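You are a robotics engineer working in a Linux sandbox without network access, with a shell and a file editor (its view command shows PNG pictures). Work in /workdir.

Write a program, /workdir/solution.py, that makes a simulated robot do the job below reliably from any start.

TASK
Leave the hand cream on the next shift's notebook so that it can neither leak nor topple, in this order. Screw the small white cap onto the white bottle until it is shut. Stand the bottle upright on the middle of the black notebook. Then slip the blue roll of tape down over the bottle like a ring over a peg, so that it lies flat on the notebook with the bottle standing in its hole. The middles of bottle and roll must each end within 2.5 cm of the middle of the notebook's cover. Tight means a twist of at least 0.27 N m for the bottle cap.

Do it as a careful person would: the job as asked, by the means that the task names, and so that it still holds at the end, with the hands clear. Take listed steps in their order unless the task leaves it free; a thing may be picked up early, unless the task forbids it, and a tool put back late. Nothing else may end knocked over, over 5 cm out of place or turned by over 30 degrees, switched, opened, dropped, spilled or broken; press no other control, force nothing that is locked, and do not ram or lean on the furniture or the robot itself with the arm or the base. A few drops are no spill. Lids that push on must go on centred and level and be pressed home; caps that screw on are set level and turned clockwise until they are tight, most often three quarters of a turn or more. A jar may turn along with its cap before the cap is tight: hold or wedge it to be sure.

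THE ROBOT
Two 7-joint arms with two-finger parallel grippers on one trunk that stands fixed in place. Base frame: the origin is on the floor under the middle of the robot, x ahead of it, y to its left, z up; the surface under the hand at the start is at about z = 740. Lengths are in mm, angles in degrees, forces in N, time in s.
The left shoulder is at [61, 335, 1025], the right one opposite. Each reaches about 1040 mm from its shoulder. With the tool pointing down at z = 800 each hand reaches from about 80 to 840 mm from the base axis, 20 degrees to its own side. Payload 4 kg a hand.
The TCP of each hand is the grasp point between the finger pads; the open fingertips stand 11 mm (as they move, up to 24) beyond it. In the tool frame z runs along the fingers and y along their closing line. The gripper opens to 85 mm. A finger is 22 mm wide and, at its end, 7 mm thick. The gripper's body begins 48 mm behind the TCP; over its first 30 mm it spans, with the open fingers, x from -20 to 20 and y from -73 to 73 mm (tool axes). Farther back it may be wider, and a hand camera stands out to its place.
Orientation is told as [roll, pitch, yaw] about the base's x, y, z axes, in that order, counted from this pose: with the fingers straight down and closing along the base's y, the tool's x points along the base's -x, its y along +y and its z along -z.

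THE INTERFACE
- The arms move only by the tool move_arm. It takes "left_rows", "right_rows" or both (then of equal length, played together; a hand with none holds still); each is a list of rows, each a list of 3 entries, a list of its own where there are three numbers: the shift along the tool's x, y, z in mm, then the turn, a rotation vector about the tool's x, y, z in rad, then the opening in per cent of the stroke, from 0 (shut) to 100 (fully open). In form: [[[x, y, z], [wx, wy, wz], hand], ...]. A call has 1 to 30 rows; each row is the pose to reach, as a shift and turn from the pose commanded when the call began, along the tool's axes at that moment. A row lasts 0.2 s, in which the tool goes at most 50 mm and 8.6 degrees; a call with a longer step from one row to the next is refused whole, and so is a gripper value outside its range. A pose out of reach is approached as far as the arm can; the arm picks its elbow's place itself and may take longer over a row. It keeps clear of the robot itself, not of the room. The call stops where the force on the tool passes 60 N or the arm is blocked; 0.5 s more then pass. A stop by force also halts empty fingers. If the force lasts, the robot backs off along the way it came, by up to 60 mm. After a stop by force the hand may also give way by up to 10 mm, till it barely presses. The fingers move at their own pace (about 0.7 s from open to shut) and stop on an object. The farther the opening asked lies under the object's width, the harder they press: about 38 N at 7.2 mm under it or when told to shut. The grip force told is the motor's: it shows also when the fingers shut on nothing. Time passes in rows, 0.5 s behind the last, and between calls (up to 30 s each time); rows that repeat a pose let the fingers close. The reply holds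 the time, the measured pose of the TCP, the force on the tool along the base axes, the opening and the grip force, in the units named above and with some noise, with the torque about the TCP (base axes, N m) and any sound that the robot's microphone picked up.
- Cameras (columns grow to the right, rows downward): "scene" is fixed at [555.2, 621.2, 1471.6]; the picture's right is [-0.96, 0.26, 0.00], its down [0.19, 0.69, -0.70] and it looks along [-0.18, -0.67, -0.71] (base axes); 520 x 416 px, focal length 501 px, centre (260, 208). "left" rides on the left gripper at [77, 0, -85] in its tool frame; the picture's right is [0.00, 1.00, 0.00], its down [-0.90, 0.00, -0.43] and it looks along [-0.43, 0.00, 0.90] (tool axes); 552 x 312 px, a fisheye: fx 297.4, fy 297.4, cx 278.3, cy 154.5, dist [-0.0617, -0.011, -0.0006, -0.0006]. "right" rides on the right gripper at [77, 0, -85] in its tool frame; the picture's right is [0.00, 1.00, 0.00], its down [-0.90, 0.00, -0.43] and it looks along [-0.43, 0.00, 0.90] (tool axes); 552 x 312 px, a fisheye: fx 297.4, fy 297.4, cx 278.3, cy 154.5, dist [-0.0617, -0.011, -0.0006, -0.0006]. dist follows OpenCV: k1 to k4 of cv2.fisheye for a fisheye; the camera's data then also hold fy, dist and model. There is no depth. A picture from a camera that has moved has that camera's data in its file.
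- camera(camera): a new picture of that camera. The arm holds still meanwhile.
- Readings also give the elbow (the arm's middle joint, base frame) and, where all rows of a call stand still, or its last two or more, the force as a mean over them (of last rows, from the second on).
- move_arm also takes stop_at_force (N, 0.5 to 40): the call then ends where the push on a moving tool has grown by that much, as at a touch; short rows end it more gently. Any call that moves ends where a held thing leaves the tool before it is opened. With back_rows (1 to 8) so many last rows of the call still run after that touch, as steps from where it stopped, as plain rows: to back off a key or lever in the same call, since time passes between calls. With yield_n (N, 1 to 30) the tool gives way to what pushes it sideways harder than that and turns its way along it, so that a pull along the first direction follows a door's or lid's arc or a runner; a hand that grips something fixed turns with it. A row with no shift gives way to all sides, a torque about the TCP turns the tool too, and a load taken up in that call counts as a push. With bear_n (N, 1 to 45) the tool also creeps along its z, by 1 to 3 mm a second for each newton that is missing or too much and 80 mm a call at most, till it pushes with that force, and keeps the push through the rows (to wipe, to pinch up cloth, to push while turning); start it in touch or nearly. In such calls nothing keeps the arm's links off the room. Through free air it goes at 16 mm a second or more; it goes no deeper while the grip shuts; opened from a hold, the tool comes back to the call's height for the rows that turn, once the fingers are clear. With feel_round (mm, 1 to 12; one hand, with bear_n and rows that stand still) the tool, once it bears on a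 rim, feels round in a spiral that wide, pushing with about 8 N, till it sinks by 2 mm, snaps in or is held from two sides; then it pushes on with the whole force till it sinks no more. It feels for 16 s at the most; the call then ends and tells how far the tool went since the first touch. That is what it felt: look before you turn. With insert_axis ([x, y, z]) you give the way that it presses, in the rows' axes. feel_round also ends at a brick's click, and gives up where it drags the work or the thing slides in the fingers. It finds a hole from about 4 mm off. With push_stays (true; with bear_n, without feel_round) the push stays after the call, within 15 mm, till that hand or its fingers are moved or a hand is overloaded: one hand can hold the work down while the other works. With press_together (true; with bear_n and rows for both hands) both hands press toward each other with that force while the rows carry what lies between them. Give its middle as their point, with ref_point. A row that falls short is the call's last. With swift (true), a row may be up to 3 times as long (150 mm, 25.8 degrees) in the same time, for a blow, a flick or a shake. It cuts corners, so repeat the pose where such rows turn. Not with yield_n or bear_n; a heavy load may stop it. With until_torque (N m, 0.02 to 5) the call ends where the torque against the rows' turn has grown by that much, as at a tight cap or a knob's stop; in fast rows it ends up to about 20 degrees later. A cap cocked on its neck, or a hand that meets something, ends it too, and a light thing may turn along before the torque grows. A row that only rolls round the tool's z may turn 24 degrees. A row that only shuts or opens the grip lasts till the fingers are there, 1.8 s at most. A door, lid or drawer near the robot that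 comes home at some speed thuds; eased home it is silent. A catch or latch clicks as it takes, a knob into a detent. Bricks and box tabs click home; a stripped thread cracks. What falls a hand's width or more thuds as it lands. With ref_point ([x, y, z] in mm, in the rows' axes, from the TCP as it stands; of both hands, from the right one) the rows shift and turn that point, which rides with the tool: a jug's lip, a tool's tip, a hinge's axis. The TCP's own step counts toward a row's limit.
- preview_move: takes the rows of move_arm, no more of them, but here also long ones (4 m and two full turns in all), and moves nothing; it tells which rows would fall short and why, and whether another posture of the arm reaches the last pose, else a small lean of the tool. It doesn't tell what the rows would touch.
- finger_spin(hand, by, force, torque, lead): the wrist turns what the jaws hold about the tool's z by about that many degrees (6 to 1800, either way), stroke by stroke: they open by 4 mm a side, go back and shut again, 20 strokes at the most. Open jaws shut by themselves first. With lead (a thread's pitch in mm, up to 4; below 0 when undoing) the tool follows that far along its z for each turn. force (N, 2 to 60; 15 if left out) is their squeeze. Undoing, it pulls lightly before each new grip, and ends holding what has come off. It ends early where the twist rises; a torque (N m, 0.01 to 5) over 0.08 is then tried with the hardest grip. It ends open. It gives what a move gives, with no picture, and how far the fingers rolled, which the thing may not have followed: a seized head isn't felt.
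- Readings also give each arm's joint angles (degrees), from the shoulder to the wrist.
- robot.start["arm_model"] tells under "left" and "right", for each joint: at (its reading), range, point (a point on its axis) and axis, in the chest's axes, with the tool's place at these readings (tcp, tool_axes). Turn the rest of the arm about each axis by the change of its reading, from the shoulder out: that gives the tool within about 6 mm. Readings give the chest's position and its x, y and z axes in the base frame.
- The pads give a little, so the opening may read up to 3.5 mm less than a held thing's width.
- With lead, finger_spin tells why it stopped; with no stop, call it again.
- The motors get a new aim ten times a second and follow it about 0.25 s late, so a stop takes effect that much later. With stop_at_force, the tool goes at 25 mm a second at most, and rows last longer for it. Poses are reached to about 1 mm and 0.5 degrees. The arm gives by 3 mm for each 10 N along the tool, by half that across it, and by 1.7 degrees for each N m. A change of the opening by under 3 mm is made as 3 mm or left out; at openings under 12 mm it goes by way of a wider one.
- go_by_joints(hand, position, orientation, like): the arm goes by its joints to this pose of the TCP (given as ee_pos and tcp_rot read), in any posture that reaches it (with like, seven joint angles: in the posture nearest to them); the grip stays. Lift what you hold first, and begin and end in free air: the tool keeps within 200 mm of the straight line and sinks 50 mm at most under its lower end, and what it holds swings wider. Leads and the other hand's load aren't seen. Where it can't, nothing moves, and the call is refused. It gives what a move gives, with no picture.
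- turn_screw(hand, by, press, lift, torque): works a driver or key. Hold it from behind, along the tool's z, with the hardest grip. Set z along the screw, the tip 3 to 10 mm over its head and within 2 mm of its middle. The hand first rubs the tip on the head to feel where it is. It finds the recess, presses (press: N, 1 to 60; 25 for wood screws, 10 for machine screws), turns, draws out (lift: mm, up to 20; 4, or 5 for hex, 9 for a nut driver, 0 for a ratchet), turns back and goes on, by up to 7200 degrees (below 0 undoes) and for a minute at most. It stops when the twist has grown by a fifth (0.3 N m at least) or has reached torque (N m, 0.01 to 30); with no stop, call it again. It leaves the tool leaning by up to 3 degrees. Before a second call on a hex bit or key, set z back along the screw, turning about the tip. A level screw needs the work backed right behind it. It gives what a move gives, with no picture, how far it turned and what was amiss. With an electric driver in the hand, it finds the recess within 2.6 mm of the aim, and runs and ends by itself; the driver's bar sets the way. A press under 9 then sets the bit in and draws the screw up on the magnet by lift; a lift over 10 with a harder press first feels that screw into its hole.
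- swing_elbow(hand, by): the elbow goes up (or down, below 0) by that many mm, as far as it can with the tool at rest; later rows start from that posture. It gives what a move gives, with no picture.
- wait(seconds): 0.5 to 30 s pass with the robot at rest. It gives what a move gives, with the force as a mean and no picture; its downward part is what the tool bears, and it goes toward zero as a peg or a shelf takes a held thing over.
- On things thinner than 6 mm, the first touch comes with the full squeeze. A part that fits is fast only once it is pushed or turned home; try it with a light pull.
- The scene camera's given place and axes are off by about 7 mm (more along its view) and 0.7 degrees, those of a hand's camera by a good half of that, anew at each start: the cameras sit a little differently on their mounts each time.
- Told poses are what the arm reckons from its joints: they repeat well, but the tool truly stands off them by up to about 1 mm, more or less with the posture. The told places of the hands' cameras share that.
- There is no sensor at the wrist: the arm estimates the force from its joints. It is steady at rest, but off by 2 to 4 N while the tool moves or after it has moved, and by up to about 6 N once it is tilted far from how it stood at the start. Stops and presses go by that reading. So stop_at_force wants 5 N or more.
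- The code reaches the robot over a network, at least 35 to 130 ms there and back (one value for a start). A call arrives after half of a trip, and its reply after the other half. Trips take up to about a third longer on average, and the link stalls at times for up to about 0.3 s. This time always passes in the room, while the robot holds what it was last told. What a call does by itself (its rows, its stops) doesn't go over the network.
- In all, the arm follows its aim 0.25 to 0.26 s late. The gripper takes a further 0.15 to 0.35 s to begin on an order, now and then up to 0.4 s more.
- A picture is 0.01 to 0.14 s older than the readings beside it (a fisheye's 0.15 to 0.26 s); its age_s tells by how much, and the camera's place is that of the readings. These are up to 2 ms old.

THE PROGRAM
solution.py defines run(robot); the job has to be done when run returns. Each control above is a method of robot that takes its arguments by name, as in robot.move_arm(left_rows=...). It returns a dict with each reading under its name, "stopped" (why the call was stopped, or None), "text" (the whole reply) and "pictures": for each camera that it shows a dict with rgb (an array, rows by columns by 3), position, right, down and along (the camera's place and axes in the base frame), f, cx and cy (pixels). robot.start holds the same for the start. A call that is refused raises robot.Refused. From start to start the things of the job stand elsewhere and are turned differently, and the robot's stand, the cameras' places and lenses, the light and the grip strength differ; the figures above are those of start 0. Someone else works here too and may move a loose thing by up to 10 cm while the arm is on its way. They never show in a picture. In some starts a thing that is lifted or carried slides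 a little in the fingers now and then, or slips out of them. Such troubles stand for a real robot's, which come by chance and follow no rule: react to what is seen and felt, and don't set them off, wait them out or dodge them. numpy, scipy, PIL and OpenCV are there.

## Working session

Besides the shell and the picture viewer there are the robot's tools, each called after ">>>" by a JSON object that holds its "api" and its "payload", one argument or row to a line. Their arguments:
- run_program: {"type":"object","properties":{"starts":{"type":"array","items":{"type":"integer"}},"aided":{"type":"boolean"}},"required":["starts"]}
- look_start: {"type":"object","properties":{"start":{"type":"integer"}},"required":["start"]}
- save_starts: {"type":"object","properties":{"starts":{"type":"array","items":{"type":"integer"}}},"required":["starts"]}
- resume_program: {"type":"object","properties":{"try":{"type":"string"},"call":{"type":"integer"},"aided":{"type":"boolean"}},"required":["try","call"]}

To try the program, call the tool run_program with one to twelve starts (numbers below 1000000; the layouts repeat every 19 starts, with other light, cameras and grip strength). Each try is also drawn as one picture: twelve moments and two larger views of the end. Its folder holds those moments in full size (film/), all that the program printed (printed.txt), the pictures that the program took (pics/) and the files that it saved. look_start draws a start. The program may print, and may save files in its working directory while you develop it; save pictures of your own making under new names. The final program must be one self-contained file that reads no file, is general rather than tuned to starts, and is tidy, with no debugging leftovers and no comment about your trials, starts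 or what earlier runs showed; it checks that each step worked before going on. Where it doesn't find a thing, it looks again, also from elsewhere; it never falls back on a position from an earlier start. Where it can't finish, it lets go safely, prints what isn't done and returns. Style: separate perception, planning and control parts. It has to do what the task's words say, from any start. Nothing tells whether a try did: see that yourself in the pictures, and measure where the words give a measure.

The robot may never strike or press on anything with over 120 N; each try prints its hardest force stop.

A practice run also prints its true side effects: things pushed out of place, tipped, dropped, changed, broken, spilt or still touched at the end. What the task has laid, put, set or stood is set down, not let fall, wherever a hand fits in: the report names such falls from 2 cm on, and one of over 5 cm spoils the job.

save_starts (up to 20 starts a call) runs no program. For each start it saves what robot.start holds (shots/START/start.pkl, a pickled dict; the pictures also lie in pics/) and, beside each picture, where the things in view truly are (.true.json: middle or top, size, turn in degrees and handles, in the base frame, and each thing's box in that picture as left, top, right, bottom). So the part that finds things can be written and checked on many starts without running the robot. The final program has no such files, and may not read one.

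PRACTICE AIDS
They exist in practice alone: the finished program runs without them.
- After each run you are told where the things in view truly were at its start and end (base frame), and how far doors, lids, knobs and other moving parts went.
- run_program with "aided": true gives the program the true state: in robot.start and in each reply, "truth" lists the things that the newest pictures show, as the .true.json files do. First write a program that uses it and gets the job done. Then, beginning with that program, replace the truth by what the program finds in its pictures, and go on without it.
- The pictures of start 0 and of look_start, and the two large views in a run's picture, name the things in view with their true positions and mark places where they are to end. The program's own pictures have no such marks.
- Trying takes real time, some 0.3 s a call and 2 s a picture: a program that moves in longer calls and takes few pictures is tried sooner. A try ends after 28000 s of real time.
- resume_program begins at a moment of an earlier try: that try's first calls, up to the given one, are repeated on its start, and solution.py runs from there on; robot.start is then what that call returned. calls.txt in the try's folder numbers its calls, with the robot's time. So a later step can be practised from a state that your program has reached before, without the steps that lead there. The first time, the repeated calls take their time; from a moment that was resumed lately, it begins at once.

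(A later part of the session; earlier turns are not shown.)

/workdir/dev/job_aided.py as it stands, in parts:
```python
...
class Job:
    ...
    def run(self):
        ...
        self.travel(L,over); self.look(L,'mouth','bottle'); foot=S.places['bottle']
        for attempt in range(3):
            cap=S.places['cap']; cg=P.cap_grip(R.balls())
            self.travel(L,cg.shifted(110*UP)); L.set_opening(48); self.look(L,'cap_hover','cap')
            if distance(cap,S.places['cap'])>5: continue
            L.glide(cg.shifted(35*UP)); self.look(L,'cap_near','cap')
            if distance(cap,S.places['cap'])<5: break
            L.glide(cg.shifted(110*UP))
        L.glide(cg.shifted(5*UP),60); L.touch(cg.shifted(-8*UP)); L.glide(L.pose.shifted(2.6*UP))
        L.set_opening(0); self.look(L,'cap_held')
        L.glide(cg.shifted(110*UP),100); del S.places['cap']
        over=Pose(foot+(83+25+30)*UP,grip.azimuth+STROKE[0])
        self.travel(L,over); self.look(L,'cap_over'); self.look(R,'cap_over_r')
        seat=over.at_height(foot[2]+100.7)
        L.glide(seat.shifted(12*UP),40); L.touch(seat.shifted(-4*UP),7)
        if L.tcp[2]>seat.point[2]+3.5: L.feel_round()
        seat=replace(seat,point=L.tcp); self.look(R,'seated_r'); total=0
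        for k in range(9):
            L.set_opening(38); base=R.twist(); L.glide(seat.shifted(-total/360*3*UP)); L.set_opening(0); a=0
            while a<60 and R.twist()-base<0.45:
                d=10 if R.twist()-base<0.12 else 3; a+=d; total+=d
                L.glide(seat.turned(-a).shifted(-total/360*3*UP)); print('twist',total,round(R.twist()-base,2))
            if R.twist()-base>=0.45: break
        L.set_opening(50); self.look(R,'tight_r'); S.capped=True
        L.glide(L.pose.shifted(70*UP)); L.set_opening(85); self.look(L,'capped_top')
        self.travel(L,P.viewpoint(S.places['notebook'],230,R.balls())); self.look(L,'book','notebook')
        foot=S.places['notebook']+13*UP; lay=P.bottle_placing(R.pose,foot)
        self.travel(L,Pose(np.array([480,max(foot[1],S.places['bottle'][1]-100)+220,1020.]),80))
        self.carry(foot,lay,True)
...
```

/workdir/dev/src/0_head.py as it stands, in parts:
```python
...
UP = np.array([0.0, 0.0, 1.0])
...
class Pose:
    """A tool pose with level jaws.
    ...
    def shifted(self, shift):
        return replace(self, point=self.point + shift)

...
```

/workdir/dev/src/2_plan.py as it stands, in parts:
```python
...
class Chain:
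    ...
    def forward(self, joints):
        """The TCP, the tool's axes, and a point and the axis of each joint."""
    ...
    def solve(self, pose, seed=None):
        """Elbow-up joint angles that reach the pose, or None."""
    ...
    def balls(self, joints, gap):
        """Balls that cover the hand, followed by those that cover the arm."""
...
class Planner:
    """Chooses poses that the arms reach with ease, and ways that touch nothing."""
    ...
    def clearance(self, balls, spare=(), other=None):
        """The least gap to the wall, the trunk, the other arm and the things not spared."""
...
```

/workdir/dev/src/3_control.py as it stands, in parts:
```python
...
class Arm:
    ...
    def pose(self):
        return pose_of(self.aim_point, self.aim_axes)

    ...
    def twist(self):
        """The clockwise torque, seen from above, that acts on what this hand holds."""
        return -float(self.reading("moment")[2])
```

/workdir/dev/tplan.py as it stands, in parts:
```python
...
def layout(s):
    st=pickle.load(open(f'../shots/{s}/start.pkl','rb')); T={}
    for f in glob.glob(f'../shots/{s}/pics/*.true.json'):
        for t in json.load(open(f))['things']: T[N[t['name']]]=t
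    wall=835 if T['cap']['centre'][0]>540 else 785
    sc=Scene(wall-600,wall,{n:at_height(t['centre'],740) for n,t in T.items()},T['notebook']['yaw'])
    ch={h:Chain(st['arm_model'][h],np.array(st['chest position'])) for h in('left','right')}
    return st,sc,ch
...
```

View /workdir/runs/006_start17/film.png

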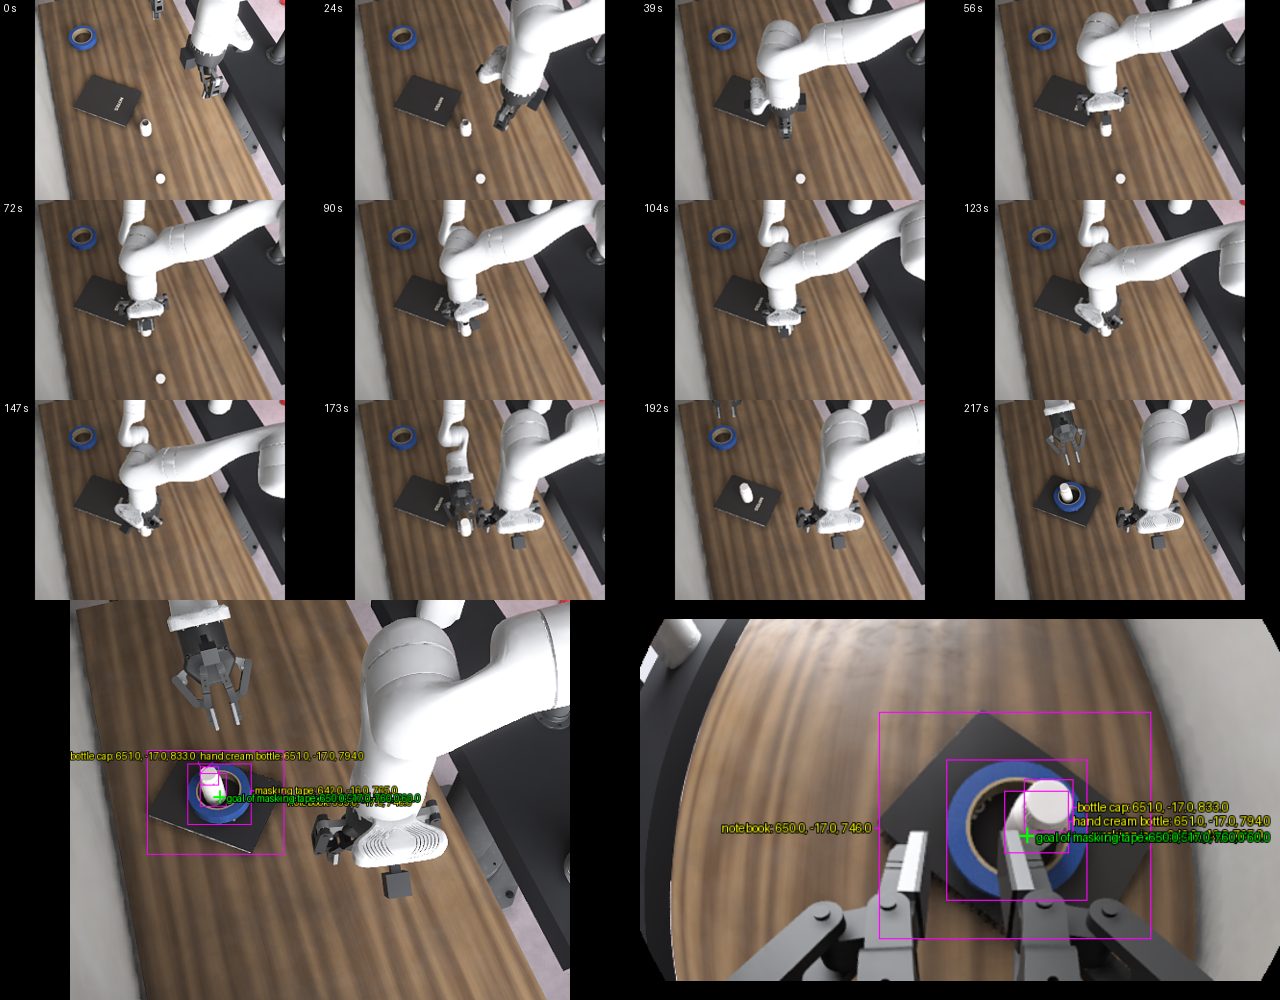

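```bash
cd /workdir/runs/006_start17; grep twist printed.txt | tr '\n' ' '; grep -E "  T |stopped|\['" printed.txt | cut -c1-200 | head -30
```

```text
twist 10 0.01 twist 20 0.02 twist 30 0.08 twist 40 0.08 twist 50 0.0 twist 60 0.01 twist 70 -0.01 twist 80 -0.02 twist 90 0.0 twist 100 0.0 twist 110 0.0 twist 120 0.01 twist 130 -0.03 twist 140 -0.05 twist 150 -0.04 twist 160 -0.01 twist 170 0.0 twist 180 0.02 twist 190 0.03 twist 200 0.03 twist 210 -0.01 twist 220 -0.03 twist 230 -0.03 twist 240 -0.01 twist 250 0.18 twist 253 0.27 twist 256 0.31 twist 259 0.37 twist 262 0.43 twist 265 0.45   move l 82.2 [560.2, 320.3, 760.9] [0.1, -0.1, -119.9] F [-2.3, 1.1, 0.0] gap 48.4 q [-10, 48, -17, 95, 19, 40, -77] stopped in row 8 (left hand): the force on the tool changed by as much as was aske
      T cap [560.0, 319.0, 859.0] tilt 0 yaw 90.0
      T cap [555.0, 147.0, 861.0] tilt 0 yaw 125.0
      T cap [555.0, 147.0, 836.0] tilt 0 yaw 125.0
  move l 94.7 [555.4, 148.1, 846.1] [0.0, 0.0, -85.0] F [-1.0, 1.1, 0.0] gap 29.2 q [9, 43, -18, 85, 15, 55, -127] stopped in row 8 (left hand): the force on the tool changed by as much as was asked; 
      T cap [556.0, 147.0, 830.0] tilt 0 yaw 125.0
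  move l 98.3 [555.7, 149.1, 838.9] [-0.2, 0.0, -84.9] F [-2.5, 1.3, -0.5] gap 29.2 q [10, 43, -18, 86, 15, 54, -127] stopped in row 3 (left hand): it sank and bears again, or is held from two sides; 
      T cap [556.0, 148.0, 823.0] tilt 0 yaw 125.0
      T bottle [556.0, 148.0, 812.0] tilt 0 yaw 56.0
      T cap [556.0, 148.0, 850.0] tilt 0 yaw -137.0
      T bottle [650.0, -18.0, 811.0] tilt 0 yaw 46.0
      T cap [650.0, -18.0, 850.0] tilt 0 yaw -147.0
      T bottle [650.0, -17.0, 800.0] tilt 0 yaw 46.0
      T cap [650.0, -17.0, 838.0] tilt 0 yaw -147.0
  move r 181.4 [648.4, -24.3, 804.4] [-0.3, 68.2, -110.4] F [-1.1, -2.5, -1.4] gap 37.6 q [-6, 65, -16, 95, 82, -49, -20] stopped in row 7 (right hand): the force on the tool changed by as much as was
      T bottle [651.0, -17.0, 795.0] tilt 0 yaw 46.0
      T cap [651.0, -17.0, 833.0] tilt 0 yaw -147.0
      T roll [681.0, -335.0, 753.0] tilt 0 yaw 150.0
      T roll [681.0, -336.0, 782.0] tilt 0 yaw 150.0
      T roll [680.0, -335.0, 867.0] tilt 0 yaw 150.0
      T roll [642.0, -17.0, 866.0] tilt 5 yaw 166.0
      T roll [642.0, -17.0, 772.0] tilt 5 yaw 166.0
  move r 211.1 [598.1, -24.5, 784.8] [0.1, 44.6, -89.8] F [0.0, -1.3, -1.8] gap 19.6 q [-3, 60, -21, 85, 136, -40, -62] stopped in row 6 (right hand): the force on the tool changed by as much as was a
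      T roll [643.0, -17.0, 769.0] tilt 3 yaw 166.0
      T roll [642.0, -16.0, 765.0] tilt 0 yaw 166.0
```

```bash
cd /workdir/dev; python3 - <<'E'
s=open('job_aided.py').read()
s=s.replace("L.pose.shifted(2.6*UP)","L.pose.shifted(4.0*UP)").replace("d=10 if R.twist()-base<0.12 else 3;","d=3 if R.twist()-base>0.12 else 10 if total>=210 else 30;")
open('job_aided.py','w').write(s)
E
cat src/0_head.py src/2_plan.py src/3_control.py job_aided.py > ../solution.py; ls -l --time-style=full-iso ../runs/006_start17 | head -20
```

```text
total 19020
-rw-r--r-- 1 agent agent     2947 1970-01-01 00:00:00.000000000 +0000 calls.txt
drwxr-xr-x 2 agent agent     4096 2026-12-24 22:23:47.439523156 +0000 film
-rw-r--r-- 1 agent agent  1267027 1970-01-01 00:00:00.000000000 +0000 film.png
drwxr-xr-x 2 agent agent     4096 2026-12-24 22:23:01.650923646 +0000 pics
-rw-r--r-- 1 agent agent    16276 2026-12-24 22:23:01.655521225 +0000 printed.txt
-rw-r--r-- 1 agent agent 18139356 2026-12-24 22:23:01.667521225 +0000 shots.pkl
-rw-r--r-- 1 agent agent    34170 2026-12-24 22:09:43.339723520 +0000 solution.py
```

>>> {"api": "run_program", "payload": {
  "starts": [0,1,6,7,11,18],
  "aided": true
}}

```text
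start 0: the program ran to its end; ended at 0 s after 0 calls; force stops 0; side effects: none; picture: runs/007_start0/film.png
truly, at the start (base frame, mm): hand cream bottle middle [334.0, 25.0, 781.0], turned 133.0 degrees; notebook middle [646.0, -131.0, 746.0], turned 56.0 degrees; masking tape middle [345.0, -479.0, 752.0], turned -162.0 degrees; bottle cap middle [510.0, 270.0, 747.0], turned 90.0 degrees
truly, at the end (base frame, mm): hand cream bottle middle [334.0, 25.0, 781.0], turned 133.0 degrees; notebook middle [646.0, -131.0, 746.0], turned 56.0 degrees; masking tape middle [345.0, -479.0, 752.0], turned -162.0 degrees; bottle cap middle [510.0, 270.0, 747.0], turned 90.0 degrees
FAILED Setback('the right hand has no clear way to [ 450. -350. 1000.]')
Traceback (most recent call last):
  File "solution.py", line 711, in run
    try: job.run()
         ~~~~~~~^^
  File "solution.py", line 631, in run
    self.travel(R,Pose(np.array([450,-350,1000.]),90,55))
    ~~~~~~~~~~~^^^^^^^^^^^^^^^^^^^^^^^^^^^^^^^^^^^^^^^^^^
  File "solution.py", line 619, in travel
    arm.by_joints(self.planner.route(arm.hand,arm.joints,goal,arm.gap,self.other(arm)))
                  ~~~~~~~~~~~~~~~~~~^^^^^^^^^^^^^^^^^^^^^^^^^^^^^^^^^^^^^^^^^^^^^^^^^^
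  File "solution.py", line 280, in route
    raise Setback(f"the {hand} hand has no clear way to {goal.point.round()}")
<run_path>.Setback: the right hand has no clear way to [ 450. -350. 1000.]

start 1: the program ran to its end; ended at 242 s after 146 calls; force stops 0; side effects: none; picture: runs/007_start1/film.png
truly, at the start (base frame, mm): hand cream bottle middle [309.0, 143.0, 781.0], turned -124.0 degrees; notebook middle [684.0, -209.0, 746.0], turned -131.0 degrees; masking tape middle [363.0, -224.0, 752.0], turned 162.0 degrees; bottle cap middle [560.0, 220.0, 747.0], turned 90.0 degrees
truly, at the end (base frame, mm): hand cream bottle middle [684.0, -207.0, 794.0], turned -164.0 degrees; notebook middle [684.0, -209.0, 746.0], turned -131.0 degrees; masking tape middle [695.0, -212.0, 765.0], turned 150.0 degrees; bottle cap middle [684.0, -207.0, 832.0], turned -155.0 degrees
 -36]  
look stood_r
  move r 210.8 [653.1, -297.9, 909.3] [0.3, 68.0, -109.4] F [0.6, 3.7, -0.9] gap 70.0 q [-28, 56, -4, 84, 111, -75, -42]  
look stood
  go_b r 212.6 [540.9, -257.8, 902.1] [-1.2, 57.0, -103.0] F [1.5, 1.1, -1.3] gap 70.0 q [-29, 44, -10, 102, 123, -64, -40]  
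  go_b r 214.2 [408.4, -232.3, 888.2] [0.3, 45.2, -90.1] F [0.1, 2.9, -0.8] gap 70.0 q [-31, 33, -16, 120, 135, -53, -38]  
  move r 215.4 [408.4, -232.2, 887.7] [0.2, 45.2, -90.1] F [0.0, 2.2, 0.4] gap 45.2 q [-31, 33, -16, 120, 135, -53, -38]  
look roll_hover
  move r 217.3 [408.2, -281.4, 816.7] [0.2, 45.3, -90.1] F [0.4, 1.8, -2.2] gap 45.2 q [-35, 44, -12, 118, 136, -49, -27]  
look roll_near
  move r 220.1 [407.5, -232.0, 767.2] [0.1, 45.2, -90.1] F [0.9, 1.6, -1.6] gap 45.2 q [-32, 52, -18, 121, 128, -37, -21]  
  move r 222.0 [407.6, -232.2, 767.7] [0.3, 45.3, -90.0] F [0.9, 2.6, -0.6] gap 20.4 q [-33, 52, -18, 121, 128, -37, -21]  
      T roll [364.0, -226.0, 753.0] tilt 0 yaw 165.0
look roll_held
  move r 223.9 [408.2, -232.4, 797.0] [0.3, 45.2, -90.0] F [0.5, 1.6, -3.4] gap 20.4 q [-32, 47, -17, 122, 130, -41, -25]  
      T roll [364.0, -227.0, 782.0] tilt 0 yaw 165.0
  move r 226.0 [407.8, -231.9, 882.1] [0.1, 45.0, -90.0] F [-1.4, 3.5, -3.0] gap 20.4 q [-31, 34, -16, 120, 135, -52, -37]  
      T roll [364.0, -227.0, 867.0] tilt 1 yaw 165.0
  move r 230.0 [734.9, -228.3, 882.0] [0.2, 45.3, -104.9] F [-0.1, 2.5, -2.2] gap 20.4 q [-14, 58, -8, 62, 136, -64, -74]  
      T roll [694.0, -212.0, 867.0] tilt 0 yaw 150.0
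look roll_over
look roll_over_l
  move r 233.4 [735.3, -228.2, 788.7] [-0.2, 45.0, -105.2] F [0.5, 0.9, -1.3] gap 20.4 q [-14, 66, -9, 63, 135, -57, -68]  
      T roll [694.0, -212.0, 774.0] tilt 1 yaw 150.0
look roll_low
  move r 235.7 [735.5, -228.2, 780.6] [0.4, 45.3, -104.7] F [0.1, 2.4, -1.4] gap 20.4 q [-14, 66, -9, 63, 134, -57, -66] stopped in row 8 (right hand): the force on the tool changed by as much as was asked; the commanded pose now lies on the row's line, as far along as the tool got 
      T roll [694.0, -212.0, 766.0] tilt 0 yaw 150.0
  move r 236.9 [735.5, -228.2, 780.6] [-0.2, 45.0, -105.1] F [-0.1, 2.0, -1.5] gap 27.6 q [-14, 66, -9, 62, 135, -57, -67]  
look roll_down
  move r 239.9 [722.8, -277.0, 829.8] [-0.2, 45.0, -105.1] F [0.4, 2.8, -0.8] gap 27.6 q [-18, 62, -7, 63, 135, -64, -67]  
  move r 241.7 [722.2, -276.2, 910.2] [-0.2, 45.0, -105.0] F [-0.1, 2.9, -2.4] gap 27.6 q [-17, 55, -6, 61, 137, -70, -74]  
look end_r
look end

start 6: the program ran to its end; ended at 221 s after 133 calls; force stops 0; side effects: none; picture: runs/007_start6/film.png
truly, at the start (base frame, mm): hand cream bottle middle [475.0, -14.0, 781.0], turned -89.0 degrees; notebook middle [693.0, -170.0, 746.0], turned 99.0 degrees; masking tape middle [632.0, -363.0, 752.0], turned 58.0 degrees; bottle cap middle [560.0, 220.0, 747.0], turned 90.0 degrees
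truly, at the end (base frame, mm): hand cream bottle middle [694.0, -170.0, 794.0], turned -128.0 degrees; notebook middle [693.0, -170.0, 746.0], turned 99.0 degrees; masking tape middle [684.0, -170.0, 765.0], turned 56.0 degrees; bottle cap middle [694.0, -170.0, 832.0], turned -175.0 degrees
  move r 188.4 [631.7, -243.8, 909.1] [0.2, 68.3, -130.1] F [-1.1, -4.7, -0.5] gap 70.3 q [-34, 48, -22, 114, 82, -48, -18]  
look stood
  go_b r 191.0 [617.2, -267.4, 918.8] [6.3, 63.5, -109.3] F [1.3, -3.7, 1.4] gap 70.3 q [-36, 48, -20, 101, 113, -54, -38]  
  go_b r 193.5 [586.3, -359.3, 887.7] [0.0, 44.9, -104.9] F [-0.3, -1.6, -0.9] gap 70.3 q [-37, 47, -17, 87, 143, -61, -58]  
  move r 194.9 [586.4, -359.2, 887.9] [0.0, 44.9, -104.9] F [-0.4, -1.5, -0.8] gap 45.6 q [-37, 47, -17, 87, 143, -61, -58]  
look roll_hover
  move r 196.8 [573.6, -407.2, 816.4] [0.0, 44.9, -104.9] F [-0.4, -1.7, -0.5] gap 45.6 q [-42, 55, -16, 86, 145, -59, -51]  
look roll_near
  move r 199.7 [586.4, -358.9, 767.1] [0.0, 44.9, -104.9] F [-0.6, -4.0, 1.4] gap 45.6 q [-38, 60, -18, 88, 142, -50, -49]  
  move r 201.6 [586.5, -359.0, 767.6] [-0.1, 44.9, -105.0] F [-0.7, -4.0, 2.2] gap 20.9 q [-38, 60, -18, 88, 142, -51, -49]  
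      T roll [631.0, -365.0, 753.0] tilt 0 yaw 56.0
look roll_held
  move r 203.6 [586.4, -359.1, 797.5] [-0.1, 44.9, -105.0] F [-0.4, -2.6, -2.7] gap 20.9 q [-37, 56, -18, 89, 142, -53, -51]  
      T roll [631.0, -365.0, 783.0] tilt 0 yaw 56.0
  move r 205.7 [586.6, -358.6, 882.3] [-0.1, 44.8, -105.0] F [-1.4, -3.1, -1.2] gap 20.9 q [-37, 47, -17, 88, 143, -61, -58]  
      T roll [631.0, -364.0, 867.0] tilt 0 yaw 56.0
  move r 208.7 [639.5, -164.0, 882.1] [-0.1, 44.9, -105.0] F [0.4, -3.8, 0.1] gap 20.9 q [-17, 48, -20, 88, 137, -46, -70]  
      T roll [684.0, -170.0, 867.0] tilt 0 yaw 56.0
look roll_over
look roll_over_l
  move r 212.1 [639.4, -163.6, 787.8] [-0.1, 44.9, -105.0] F [-0.6, -1.5, -1.1] gap 20.9 q [-18, 58, -22, 89, 134, -37, -60]  
      T roll [684.0, -169.0, 773.0] tilt 0 yaw 56.0
look roll_low
  move r 214.2 [639.8, -164.0, 780.3] [-0.1, 44.9, -105.0] F [0.6, -2.8, 2.0] gap 20.9 q [-19, 59, -24, 89, 135, -36, -60] stopped in row 7 (right hand): the force on the tool changed by as much as was asked; the commanded pose now lies on the row's line, as far along as the tool got 
      T roll [684.0, -170.0, 766.0] tilt 0 yaw 56.0
  move r 215.4 [639.8, -164.1, 780.3] [-0.1, 44.9, -105.0] F [0.4, -2.9, 1.7] gap 28.1 q [-19, 59, -24, 89, 135, -36, -60]  
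look roll_down
  move r 218.6 [627.0, -211.6, 830.2] [-0.1, 44.9, -105.0] F [0.7, -1.6, -0.5] gap 28.1 q [-23, 52, -21, 91, 137, -44, -62]  
  move r 220.4 [626.6, -211.9, 909.9] [-0.1, 44.8, -105.0] F [-1.0, -3.8, -0.3] gap 28.1 q [-22, 44, -20, 88, 139, -51, -70]  
look end_r
look end

start 7: the program ran to its end; ended at 165 s after 99 calls; force stops 0; side effects: cream is still touched; picture: runs/007_start7/film.png
truly, at the start (base frame, mm): hand cream bottle middle [722.0, 257.0, 781.0], turned 110.0 degrees; notebook middle [541.0, -43.0, 746.0], turned -133.0 degrees; masking tape middle [701.0, -358.0, 752.0], turned 128.0 degrees; bottle cap middle [560.0, 320.0, 747.0], turned 90.0 degrees
truly, at the end (base frame, mm): hand cream bottle middle [722.0, 257.0, 782.0], turned 111.0 degrees; notebook middle [541.0, -43.0, 746.0], turned -133.0 degrees; masking tape middle [701.0, -358.0, 752.0], turned 128.0 degrees; bottle cap middle [722.0, 257.0, 820.0], turned 146.0 degrees
6, 28, 77, -20]  
twist 233 0.23
  move l 149.4 [721.8, 257.3, 841.5] [0.1, 0.2, 178.9] F [3.4, 0.5, 1.5] gap 29.6 q [-4, 63, -32, 46, 28, 77, -18]  
twist 236 0.22
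  move l 150.4 [722.2, 257.1, 841.4] [0.1, 0.2, 175.9] F [1.9, 1.0, 2.1] gap 29.6 q [-4, 63, -32, 46, 29, 77, -15]  
twist 239 0.16
  move l 151.3 [722.3, 257.1, 841.4] [0.1, 0.2, 173.1] F [0.5, 0.8, 0.8] gap 29.6 q [-4, 63, -32, 45, 29, 77, -12]  
twist 242 0.17
  move l 152.5 [721.5, 257.2, 841.3] [0.1, 0.2, 173.1] F [0.0, 0.0, -0.2] gap 38.4 q [-4, 63, -32, 46, 29, 77, -12]  
  move l 156.0 [721.8, 256.9, 840.9] [0.0, 0.2, -125.2] F [1.7, -1.4, 0.3] gap 38.4 q [-1, 62, -21, 46, 20, 75, -70]  
  move l 157.2 [721.9, 256.8, 840.8] [0.1, 0.2, -125.2] F [2.2, -1.3, 0.8] gap 29.2 q [-1, 62, -22, 46, 20, 75, -70]  
  move l 158.3 [722.0, 257.1, 840.8] [0.1, 0.1, -134.8] F [1.1, -1.8, 0.2] gap 29.2 q [-1, 62, -23, 46, 21, 75, -61]  
twist 252 0.32
  move l 159.3 [722.0, 257.2, 840.7] [0.2, 0.1, -137.3] F [1.3, -1.3, -0.2] gap 29.2 q [-2, 62, -23, 46, 21, 75, -58]  
twist 255 0.34
  move l 160.2 [722.1, 257.0, 840.7] [0.2, 0.1, -140.5] F [2.4, -0.3, 2.4] gap 29.2 q [-2, 62, -24, 46, 22, 75, -55]  
twist 258 0.42
  move l 161.1 [722.1, 256.9, 840.7] [0.2, 0.1, -143.2] F [1.4, -0.5, 1.2] gap 29.2 q [-2, 62, -24, 46, 22, 76, -53]  
twist 261 0.47
  move l 162.3 [722.1, 257.0, 840.7] [0.2, 0.1, -144.2] F [-0.3, 0.2, 1.3] gap 50.3 q [-2, 62, -24, 46, 22, 76, -52]  
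look tight_r
  move l 164.1 [721.9, 257.3, 911.1] [0.2, 0.1, -144.2] F [3.0, 1.1, 0.5] gap 50.3 q [-1, 59, -24, 39, 21, 85, -50]  
  move l 165.4 [721.8, 257.3, 911.1] [0.2, 0.1, -144.2] F [3.0, 1.1, 0.4] gap 85.3 q [-1, 59, -24, 39, 21, 85, -50]  
look capped_top
FAILED Setback('the left hand has no clear way to [588. -26. 985.]')
Traceback (most recent call last):
  File "solution.py", line 711, in run
    try: job.run()
         ~~~~~~~^^
  File "solution.py", line 682, in run
    self.travel(L,P.viewpoint(S.places['notebook'],230,R.balls())); self.look(L,'book','notebook')
    ~~~~~~~~~~~^^^^^^^^^^^^^^^^^^^^^^^^^^^^^^^^^^^^^^^^^^^^^^^^^^^
  File "solution.py", line 619, in travel
    arm.by_joints(self.planner.route(arm.hand,arm.joints,goal,arm.gap,self.other(arm)))
                  ~~~~~~~~~~~~~~~~~~^^^^^^^^^^^^^^^^^^^^^^^^^^^^^^^^^^^^^^^^^^^^^^^^^^
  File "solution.py", line 280, in route
    raise Setback(f"the {hand} hand has no clear way to {goal.point.round()}")
<run_path>.Setback: the left hand has no clear way to [588. -26. 985.]

start 11: the program ran to its end; ended at 237 s after 142 calls; force stops 0; side effects: none; picture: runs/007_start11/film.png
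truly, at the start (base frame, mm): hand cream bottle middle [583.0, 300.0, 781.0], turned 71.0 degrees; notebook middle [329.0, -18.0, 746.0], turned 38.0 degrees; masking tape middle [515.0, -425.0, 752.0], turned -101.0 degrees; bottle cap middle [510.0, 220.0, 747.0], turned 90.0 degrees
truly, at the end (base frame, mm): hand cream bottle middle [329.0, -17.0, 794.0], turned 132.0 degrees; notebook middle [329.0, -18.0, 746.0], turned 38.0 degrees; masking tape middle [338.0, -13.0, 765.0], turned -39.0 degrees; bottle cap middle [329.0, -17.0, 833.0], turned -135.0 degrees
-100.0, 909.5] [-0.1, 68.3, -60.1] F [-1.9, -0.5, -1.2] gap 70.0 q [-11, 50, -13, 103, 133, -78, -29]  
look stood
  go_b r 205.9 [494.1, -248.2, 887.1] [-4.2, 55.1, -91.7] F [-1.7, 0.0, -0.6] gap 70.0 q [-30, 46, -13, 99, 136, -68, -42]  
  go_b r 208.3 [550.7, -453.7, 887.5] [0.0, 45.1, -120.0] F [-1.2, -0.6, 1.3] gap 70.0 q [-49, 43, -15, 95, 138, -58, -54]  
  move r 210.2 [550.3, -454.6, 887.6] [0.0, 45.1, -120.0] F [-1.4, -0.4, 1.8] gap 44.9 q [-49, 43, -15, 95, 138, -58, -54]  
look roll_hover
  move r 212.0 [525.5, -497.7, 816.9] [0.0, 45.2, -120.0] F [-1.8, -0.5, 1.3] gap 44.9 q [-54, 52, -13, 94, 138, -56, -46]  
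look roll_near
  move r 214.8 [550.3, -454.9, 767.4] [0.0, 45.1, -120.0] F [-1.1, 0.0, 0.7] gap 44.9 q [-50, 57, -16, 96, 135, -47, -43]  
  move r 216.7 [550.4, -454.9, 767.9] [0.2, 45.1, -119.9] F [-1.7, -0.1, 1.1] gap 21.2 q [-50, 57, -16, 96, 135, -46, -43]  
      T roll [514.0, -428.0, 753.0] tilt 0 yaw -97.0
look roll_held
  move r 218.6 [549.8, -455.1, 797.1] [0.1, 45.1, -120.0] F [-2.1, 0.3, 0.6] gap 20.7 q [-49, 53, -15, 97, 135, -49, -45]  
      T roll [514.0, -429.0, 782.0] tilt 0 yaw -97.0
  move r 220.7 [550.1, -454.6, 882.2] [0.2, 45.1, -119.9] F [-0.1, -0.8, -0.2] gap 20.7 q [-49, 44, -14, 95, 137, -57, -54]  
      T roll [514.0, -428.0, 867.0] tilt 0 yaw -97.0
  move r 226.1 [379.1, 2.9, 881.9] [-0.2, 45.1, -60.3] F [-1.1, 0.7, -0.9] gap 20.7 q [-2, 43, -31, 104, 147, -49, -58]  
      T roll [338.0, -15.0, 867.0] tilt 0 yaw -37.0
look roll_over
look roll_over_l
  move r 229.4 [379.1, 2.9, 788.0] [-0.1, 45.2, -60.4] F [0.0, 1.1, -0.7] gap 20.4 q [-1, 55, -30, 105, 146, -38, -50]  
      T roll [337.0, -14.0, 772.0] tilt 5 yaw -38.0
look roll_low
  move r 231.1 [379.5, 2.6, 785.3] [-0.3, 44.7, -60.5] F [1.2, -0.3, -0.4] gap 20.4 q [0, 55, -29, 105, 146, -38, -50] stopped in row 5 (right hand): the force on the tool changed by as much as was asked; the commanded pose now lies on the row's line, as far along as the tool got 
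      T roll [337.0, -14.0, 769.0] tilt 4 yaw -38.0
  move r 232.2 [379.4, 2.6, 785.3] [0.2, 44.9, -60.1] F [0.6, 0.0, -0.6] gap 27.2 q [-1, 55, -29, 105, 146, -38, -49]  
      T roll [338.0, -13.0, 765.0] tilt 0 yaw -39.0
look roll_down
  move r 235.3 [403.8, -40.0, 835.1] [0.2, 44.9, -60.1] F [-1.5, -0.5, -0.4] gap 27.2 q [-5, 49, -27, 103, 148, -49, -51]  
  move r 237.0 [403.4, -40.3, 914.8] [0.2, 44.9, -60.0] F [-0.4, 0.3, -1.2] gap 27.2 q [-5, 40, -27, 100, 148, -58, -57]  
look end_r
look end

start 18: the program ran to its end; ended at 243 s after 144 calls; force stops 0; side effects: none; picture: runs/007_start18/film.png
truly, at the start (base frame, mm): hand cream bottle middle [210.0, 80.0, 781.0], turned 63.0 degrees; notebook middle [428.0, 49.0, 746.0], turned 71.0 degrees; masking tape middle [573.0, -358.0, 752.0], turned 51.0 degrees; bottle cap middle [510.0, 220.0, 747.0], turned 90.0 degrees
truly, at the end (base frame, mm): hand cream bottle middle [427.0, 50.0, 794.0], turned 26.0 degrees; notebook middle [428.0, 49.0, 746.0], turned 71.0 degrees; masking tape middle [437.0, 50.0, 765.0], turned 99.0 degrees; bottle cap middle [427.0, 50.0, 832.0], turned -132.0 degrees
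] gap 70.8 q [-5, 65, -25, 107, 104, -48, -16]  
  move r 208.2 [444.9, -44.4, 839.6] [-0.4, 68.1, -80.4] F [-1.8, 6.5, 1.0] gap 70.8 q [-13, 59, -20, 108, 115, -57, -22]  
look stood_r
  move r 210.2 [445.1, -45.0, 910.2] [-0.3, 68.1, -80.3] F [-1.5, 3.6, 0.6] gap 70.8 q [-13, 49, -20, 108, 116, -61, -30]  
look stood
  go_b r 212.8 [607.8, -388.7, 887.2] [-0.1, 45.0, -119.9] F [0.7, 2.3, -0.8] gap 70.8 q [-39, 44, -15, 93, 134, -53, -60]  
  move r 214.1 [607.9, -387.7, 887.5] [-0.2, 45.0, -120.2] F [0.1, 2.3, -0.6] gap 44.7 q [-38, 44, -15, 93, 134, -53, -60]  
look roll_hover
  move r 216.0 [583.4, -430.7, 816.4] [-0.2, 45.0, -120.2] F [0.5, 3.1, 1.0] gap 44.7 q [-44, 52, -14, 94, 134, -50, -50]  
look roll_near
  move r 219.0 [607.8, -386.7, 767.1] [-0.2, 45.0, -120.2] F [-0.6, 2.5, -1.2] gap 44.7 q [-39, 58, -16, 94, 129, -42, -47]  
  move r 220.3 [608.6, -387.6, 767.6] [0.0, 45.0, -120.0] F [-0.3, 3.1, 0.3] gap 21.3 q [-39, 58, -16, 94, 129, -42, -47]  
      T roll [573.0, -360.0, 753.0] tilt 0 yaw 54.0
look roll_held
  move r 222.3 [607.6, -387.1, 797.0] [0.0, 45.0, -120.1] F [-0.3, 3.2, -2.2] gap 21.3 q [-40, 54, -16, 94, 131, -44, -50]  
      T roll [572.0, -360.0, 782.0] tilt 0 yaw 54.0
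  move r 224.5 [607.9, -387.5, 882.1] [0.0, 45.0, -120.1] F [-1.0, 3.6, -2.9] gap 21.3 q [-38, 45, -15, 93, 134, -52, -60]  
      T roll [572.0, -360.0, 867.0] tilt 0 yaw 54.0
  move r 229.7 [481.4, 56.0, 881.6] [0.2, 45.0, -75.1] F [-1.8, 1.4, 0.3] gap 21.3 q [5, 47, -25, 92, 141, -45, -68]  
      T roll [437.0, 50.0, 867.0] tilt 0 yaw 99.0
look roll_over
look roll_over_l
  move r 233.3 [481.7, 55.7, 788.5] [0.3, 45.0, -75.1] F [-1.0, 3.5, 1.5] gap 21.3 q [4, 58, -26, 93, 139, -36, -59]  
      T roll [437.0, 50.0, 774.0] tilt 0 yaw 99.0
look roll_low
  move r 235.6 [481.8, 56.2, 780.3] [0.2, 45.0, -75.1] F [-1.7, 3.4, 3.2] gap 21.3 q [4, 59, -26, 93, 138, -35, -58] stopped in row 8 (right hand): the force on the tool changed by as much as was asked; the commanded pose now lies on the row's line, as far along as the tool got 
      T roll [438.0, 50.0, 766.0] tilt 0 yaw 99.0
  move r 237.3 [481.1, 55.5, 780.5] [0.2, 45.0, -75.1] F [-0.1, 3.8, 2.4] gap 28.5 q [4, 59, -26, 93, 138, -35, -58]  
look roll_down
  move r 240.5 [493.9, 8.3, 830.0] [0.3, 45.0, -75.1] F [0.0, 2.0, 0.1] gap 28.5 q [0, 52, -24, 94, 140, -44, -59]  
  move r 242.4 [494.0, 7.9, 910.1] [0.3, 45.0, -75.1] F [-0.3, 2.6, 0.9] gap 28.5 q [0, 44, -23, 92, 142, -52, -67]  
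look end_r
look end
```

```bash
cd /workdir/runs; for s in 1 6 7 11 18; do echo "== $s"; grep twist 007_start$s/printed.txt | sed 's/twist //' | tr '\n' ';'; echo; grep -E "  T (cap|bottle|note)|\['" 007_start$s/printed.txt | sed 's/ *T //; s/\.0//g; s/ yaw.*//' | cut -c1-100 | tr '\n' ';'; echo; grep -E "look cap_held" -B1 007_start$s/printed.txt | head -1| cut -c1-100; done; cd ../dev; cat > troute.py <<'E'
exec(open('tplan.py').read().split("if __name__")[0])
for s in range(19):
    st,sc,ch=layout(s); sc.places={}; P=Planner(ch,sc)
    qL,qR=np.array(st['left_joint angles']),np.array(st['right_joint angles'])
    goal=Pose(np.array([450,-350,1000.]),90,55); e=ch['right'].solve(goal)
    o=ch['left'].balls(qL,85)
    print(s,qR,e,[round(P.clearance(ch['right'].balls(q,85),other=o)) for q in np.linspace(qR,e,8)],[round(ch['right'].forward(q)[0][0]) for q in np.linspace(qR,e,8)]) if s<4 else None
E
python3 troute.py
```

```text
== 1
30 0.01;60 0.11;90 0.01;120 0.11;150 -0.01;180 -0.19;210 0.04;220 0.05;230 0.04;240 0.0;250 0.25;253 0.3;256 0.37;259 0.43;262 0.37;265 0.45;268 0.42;271 0.43;274 0.5;
bottle [309, 143, 800] tilt 0;bottle [355, 200, 799] tilt 0;bottle [355, 200, 787] tilt 0;bottle [355, 200, 782] tilt 0;cap [559, 220, 859] tilt 0;cap [559, 221, 933] tilt 0;cap [460, 199, 940] tilt 0;cap [355, 200, 932] tilt 0;cap [355, 200, 861] tilt 0;cap [355, 200, 836] tilt 0;cap [355, 200, 823] tilt 0;bottle [355, 200, 812] tilt 0;cap [355, 200, 850] tilt 0;bottle [671, -190, 813] tilt 0;cap [671, -190, 851] tilt 0;bottle [686, -208, 814] tilt 0;cap [686, -208, 852] tilt 0;bottle [686, -208, 802] tilt 0;cap [686, -207, 840] tilt 0;bottle [686, -207, 794] tilt 0;cap [686, -207, 832] tilt 0;
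  move l 105.9 [560.5, 219.9, 763.1] [0.1, 0.1, -120.1] F [-1.1, -0.8, 5.4] gap 29.2 q [1, 49, -18, 
== 6
30 0.06;60 0.05;90 -0.07;120 -0.07;150 0.04;180 0.04;210 0.14;213 0.1;223 0.09;233 0.09;243 0.1;253 0.24;256 0.3;259 0.18;262 0.18;265 0.24;268 0.2;271 0.12;274 0.26;277 0.21;280 0.54;
cap [560, 220, 858] tilt 0;cap [475, -14, 860] tilt 0;cap [475, -14, 835] tilt 0;cap [475, -14, 823] tilt 0;bottle [476, -14, 813] tilt 0;cap [476, -14, 851] tilt 0;bottle [693, -171, 811] tilt 0;cap [693, -171, 849] tilt 0;bottle [693, -171, 800] tilt 0;cap [693, -171, 838] tilt 0;bottle [693, -170, 795] tilt 0;cap [693, -170, 833] tilt 0;
  move l 91.0 [559.8, 220.4, 764.8] [0.0, 0.0, -119.8] F [-0.4, -2.5, -1.4] gap 29.3 q [1, 49, -18, 
== 7
30 -0.07;60 -0.11;90 0.12;120 0.1;150 -0.21;180 -0.21;210 0.07;220 0.18;223 0.08;233 0.23;236 0.22;239 0.16;242 0.17;252 0.32;255 0.34;258 0.42;261 0.47;
cap [560, 320, 857] tilt 0;cap [656, 287, 862] tilt 0;cap [722, 257, 859] tilt 0;cap [722, 257, 834] tilt 0;cap [722, 257, 823] tilt 0;    self.travel(L,P.viewpoint(S.places['notebook'],230,R.balls())); self.look(L,'book','notebook');
  move l 98.7 [559.7, 319.8, 765.2] [0.0, 0.1, -79.9] F [1.4, 1.0, 1.7] gap 29.6 q [-8, 47, -15, 95,
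== 11
30 0.02;60 0.07;90 -0.07;120 -0.01;150 0.01;180 0.04;210 -0.14;220 -0.11;230 -0.14;240 -0.13;250 0.29;253 0.31;256 0.37;259 0.43;262 0.52;
bottle [585, 299, 800] tilt 0;bottle [626, 199, 800] tilt 0;bottle [626, 199, 787] tilt 0;bottle [627, 200, 782] tilt 0;cap [510, 220, 857] tilt 0;cap [626, 200, 859] tilt 1;cap [626, 201, 835] tilt 1;cap [626, 200, 823] tilt 0;bottle [627, 200, 813] tilt 0;cap [627, 200, 851] tilt 0;bottle [329, -18, 812] tilt 0;cap [329, -18, 850] tilt 0;bottle [329, -17, 800] tilt 0;cap [329, -17, 838] tilt 0;bottle [329, -17, 794] tilt 0;cap [329, -17, 833] tilt 0;
  move l 113.1 [510.5, 219.9, 765.2] [0.0, 0.1, -80.0] F [1.2, -0.6, -0.7] gap 29.6 q [5, 44, -14, 1
== 18
30 0.0;60 0.01;90 -0.03;120 -0.05;150 0.04;180 0.06;210 -0.06;220 -0.05;230 -0.06;240 -0.06;250 0.14;253 0.18;256 0.26;259 0.24;262 0.3;265 0.34;268 0.33;271 0.33;274 0.36;277 0.19;280 0.5;
bottle [210, 80, 812] tilt 0;bottle [384, 200, 812] tilt 0;bottle [384, 201, 787] tilt 0;bottle [384, 201, 782] tilt 0;cap [510, 220, 857] tilt 0;cap [384, 201, 859] tilt 0;cap [384, 201, 834] tilt 0;cap [384, 201, 823] tilt 0;bottle [384, 201, 812] tilt 0;cap [384, 201, 850] tilt 0;bottle [428, 49, 811] tilt 0;cap [428, 49, 849] tilt 0;bottle [428, 50, 799] tilt 0;cap [428, 50, 837] tilt 0;bottle [428, 50, 795] tilt 0;cap [428, 50, 833] tilt 0;
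  move l 112.3 [510.2, 220.2, 765.7] [0.0, -0.1, -120.2] F [2.7, 0.5, -1.8] gap 29.1 q [3, 44, -16, 
0 [-48.  33. -78.  88.  32.  85. 150.] [-40.  24. -18.  97. 154. -76. -58.] [203, 146, 38, -9, -5, 43, 136, 204] [468, 607, 710, 765, 767, 712, 602, 450]
1 [-38.  34. -80.  84.  33.  89. 140.] [-40.  24. -18.  96. 154. -76. -58.] [204, 184, 72, 27, 35, 85, 181, 204] [471, 619, 727, 781, 778, 720, 607, 450]
2 [ 45.  17.   2.  75.  -0.  88. 137.] [-40.  25. -18.  97. 154. -76. -58.] [147, 181, 40, -24, -30, 13, 113, 204] [376, 571, 710, 783, 794, 743, 625, 450]
3 [-16.  16. -50.  83.  12.  87. 146.] [-40.  25. -18.  96. 154. -76. -58.] [205, 167, 47, -6, -8, 33, 126, 204] [421, 585, 702, 764, 772, 724, 613, 450]
```

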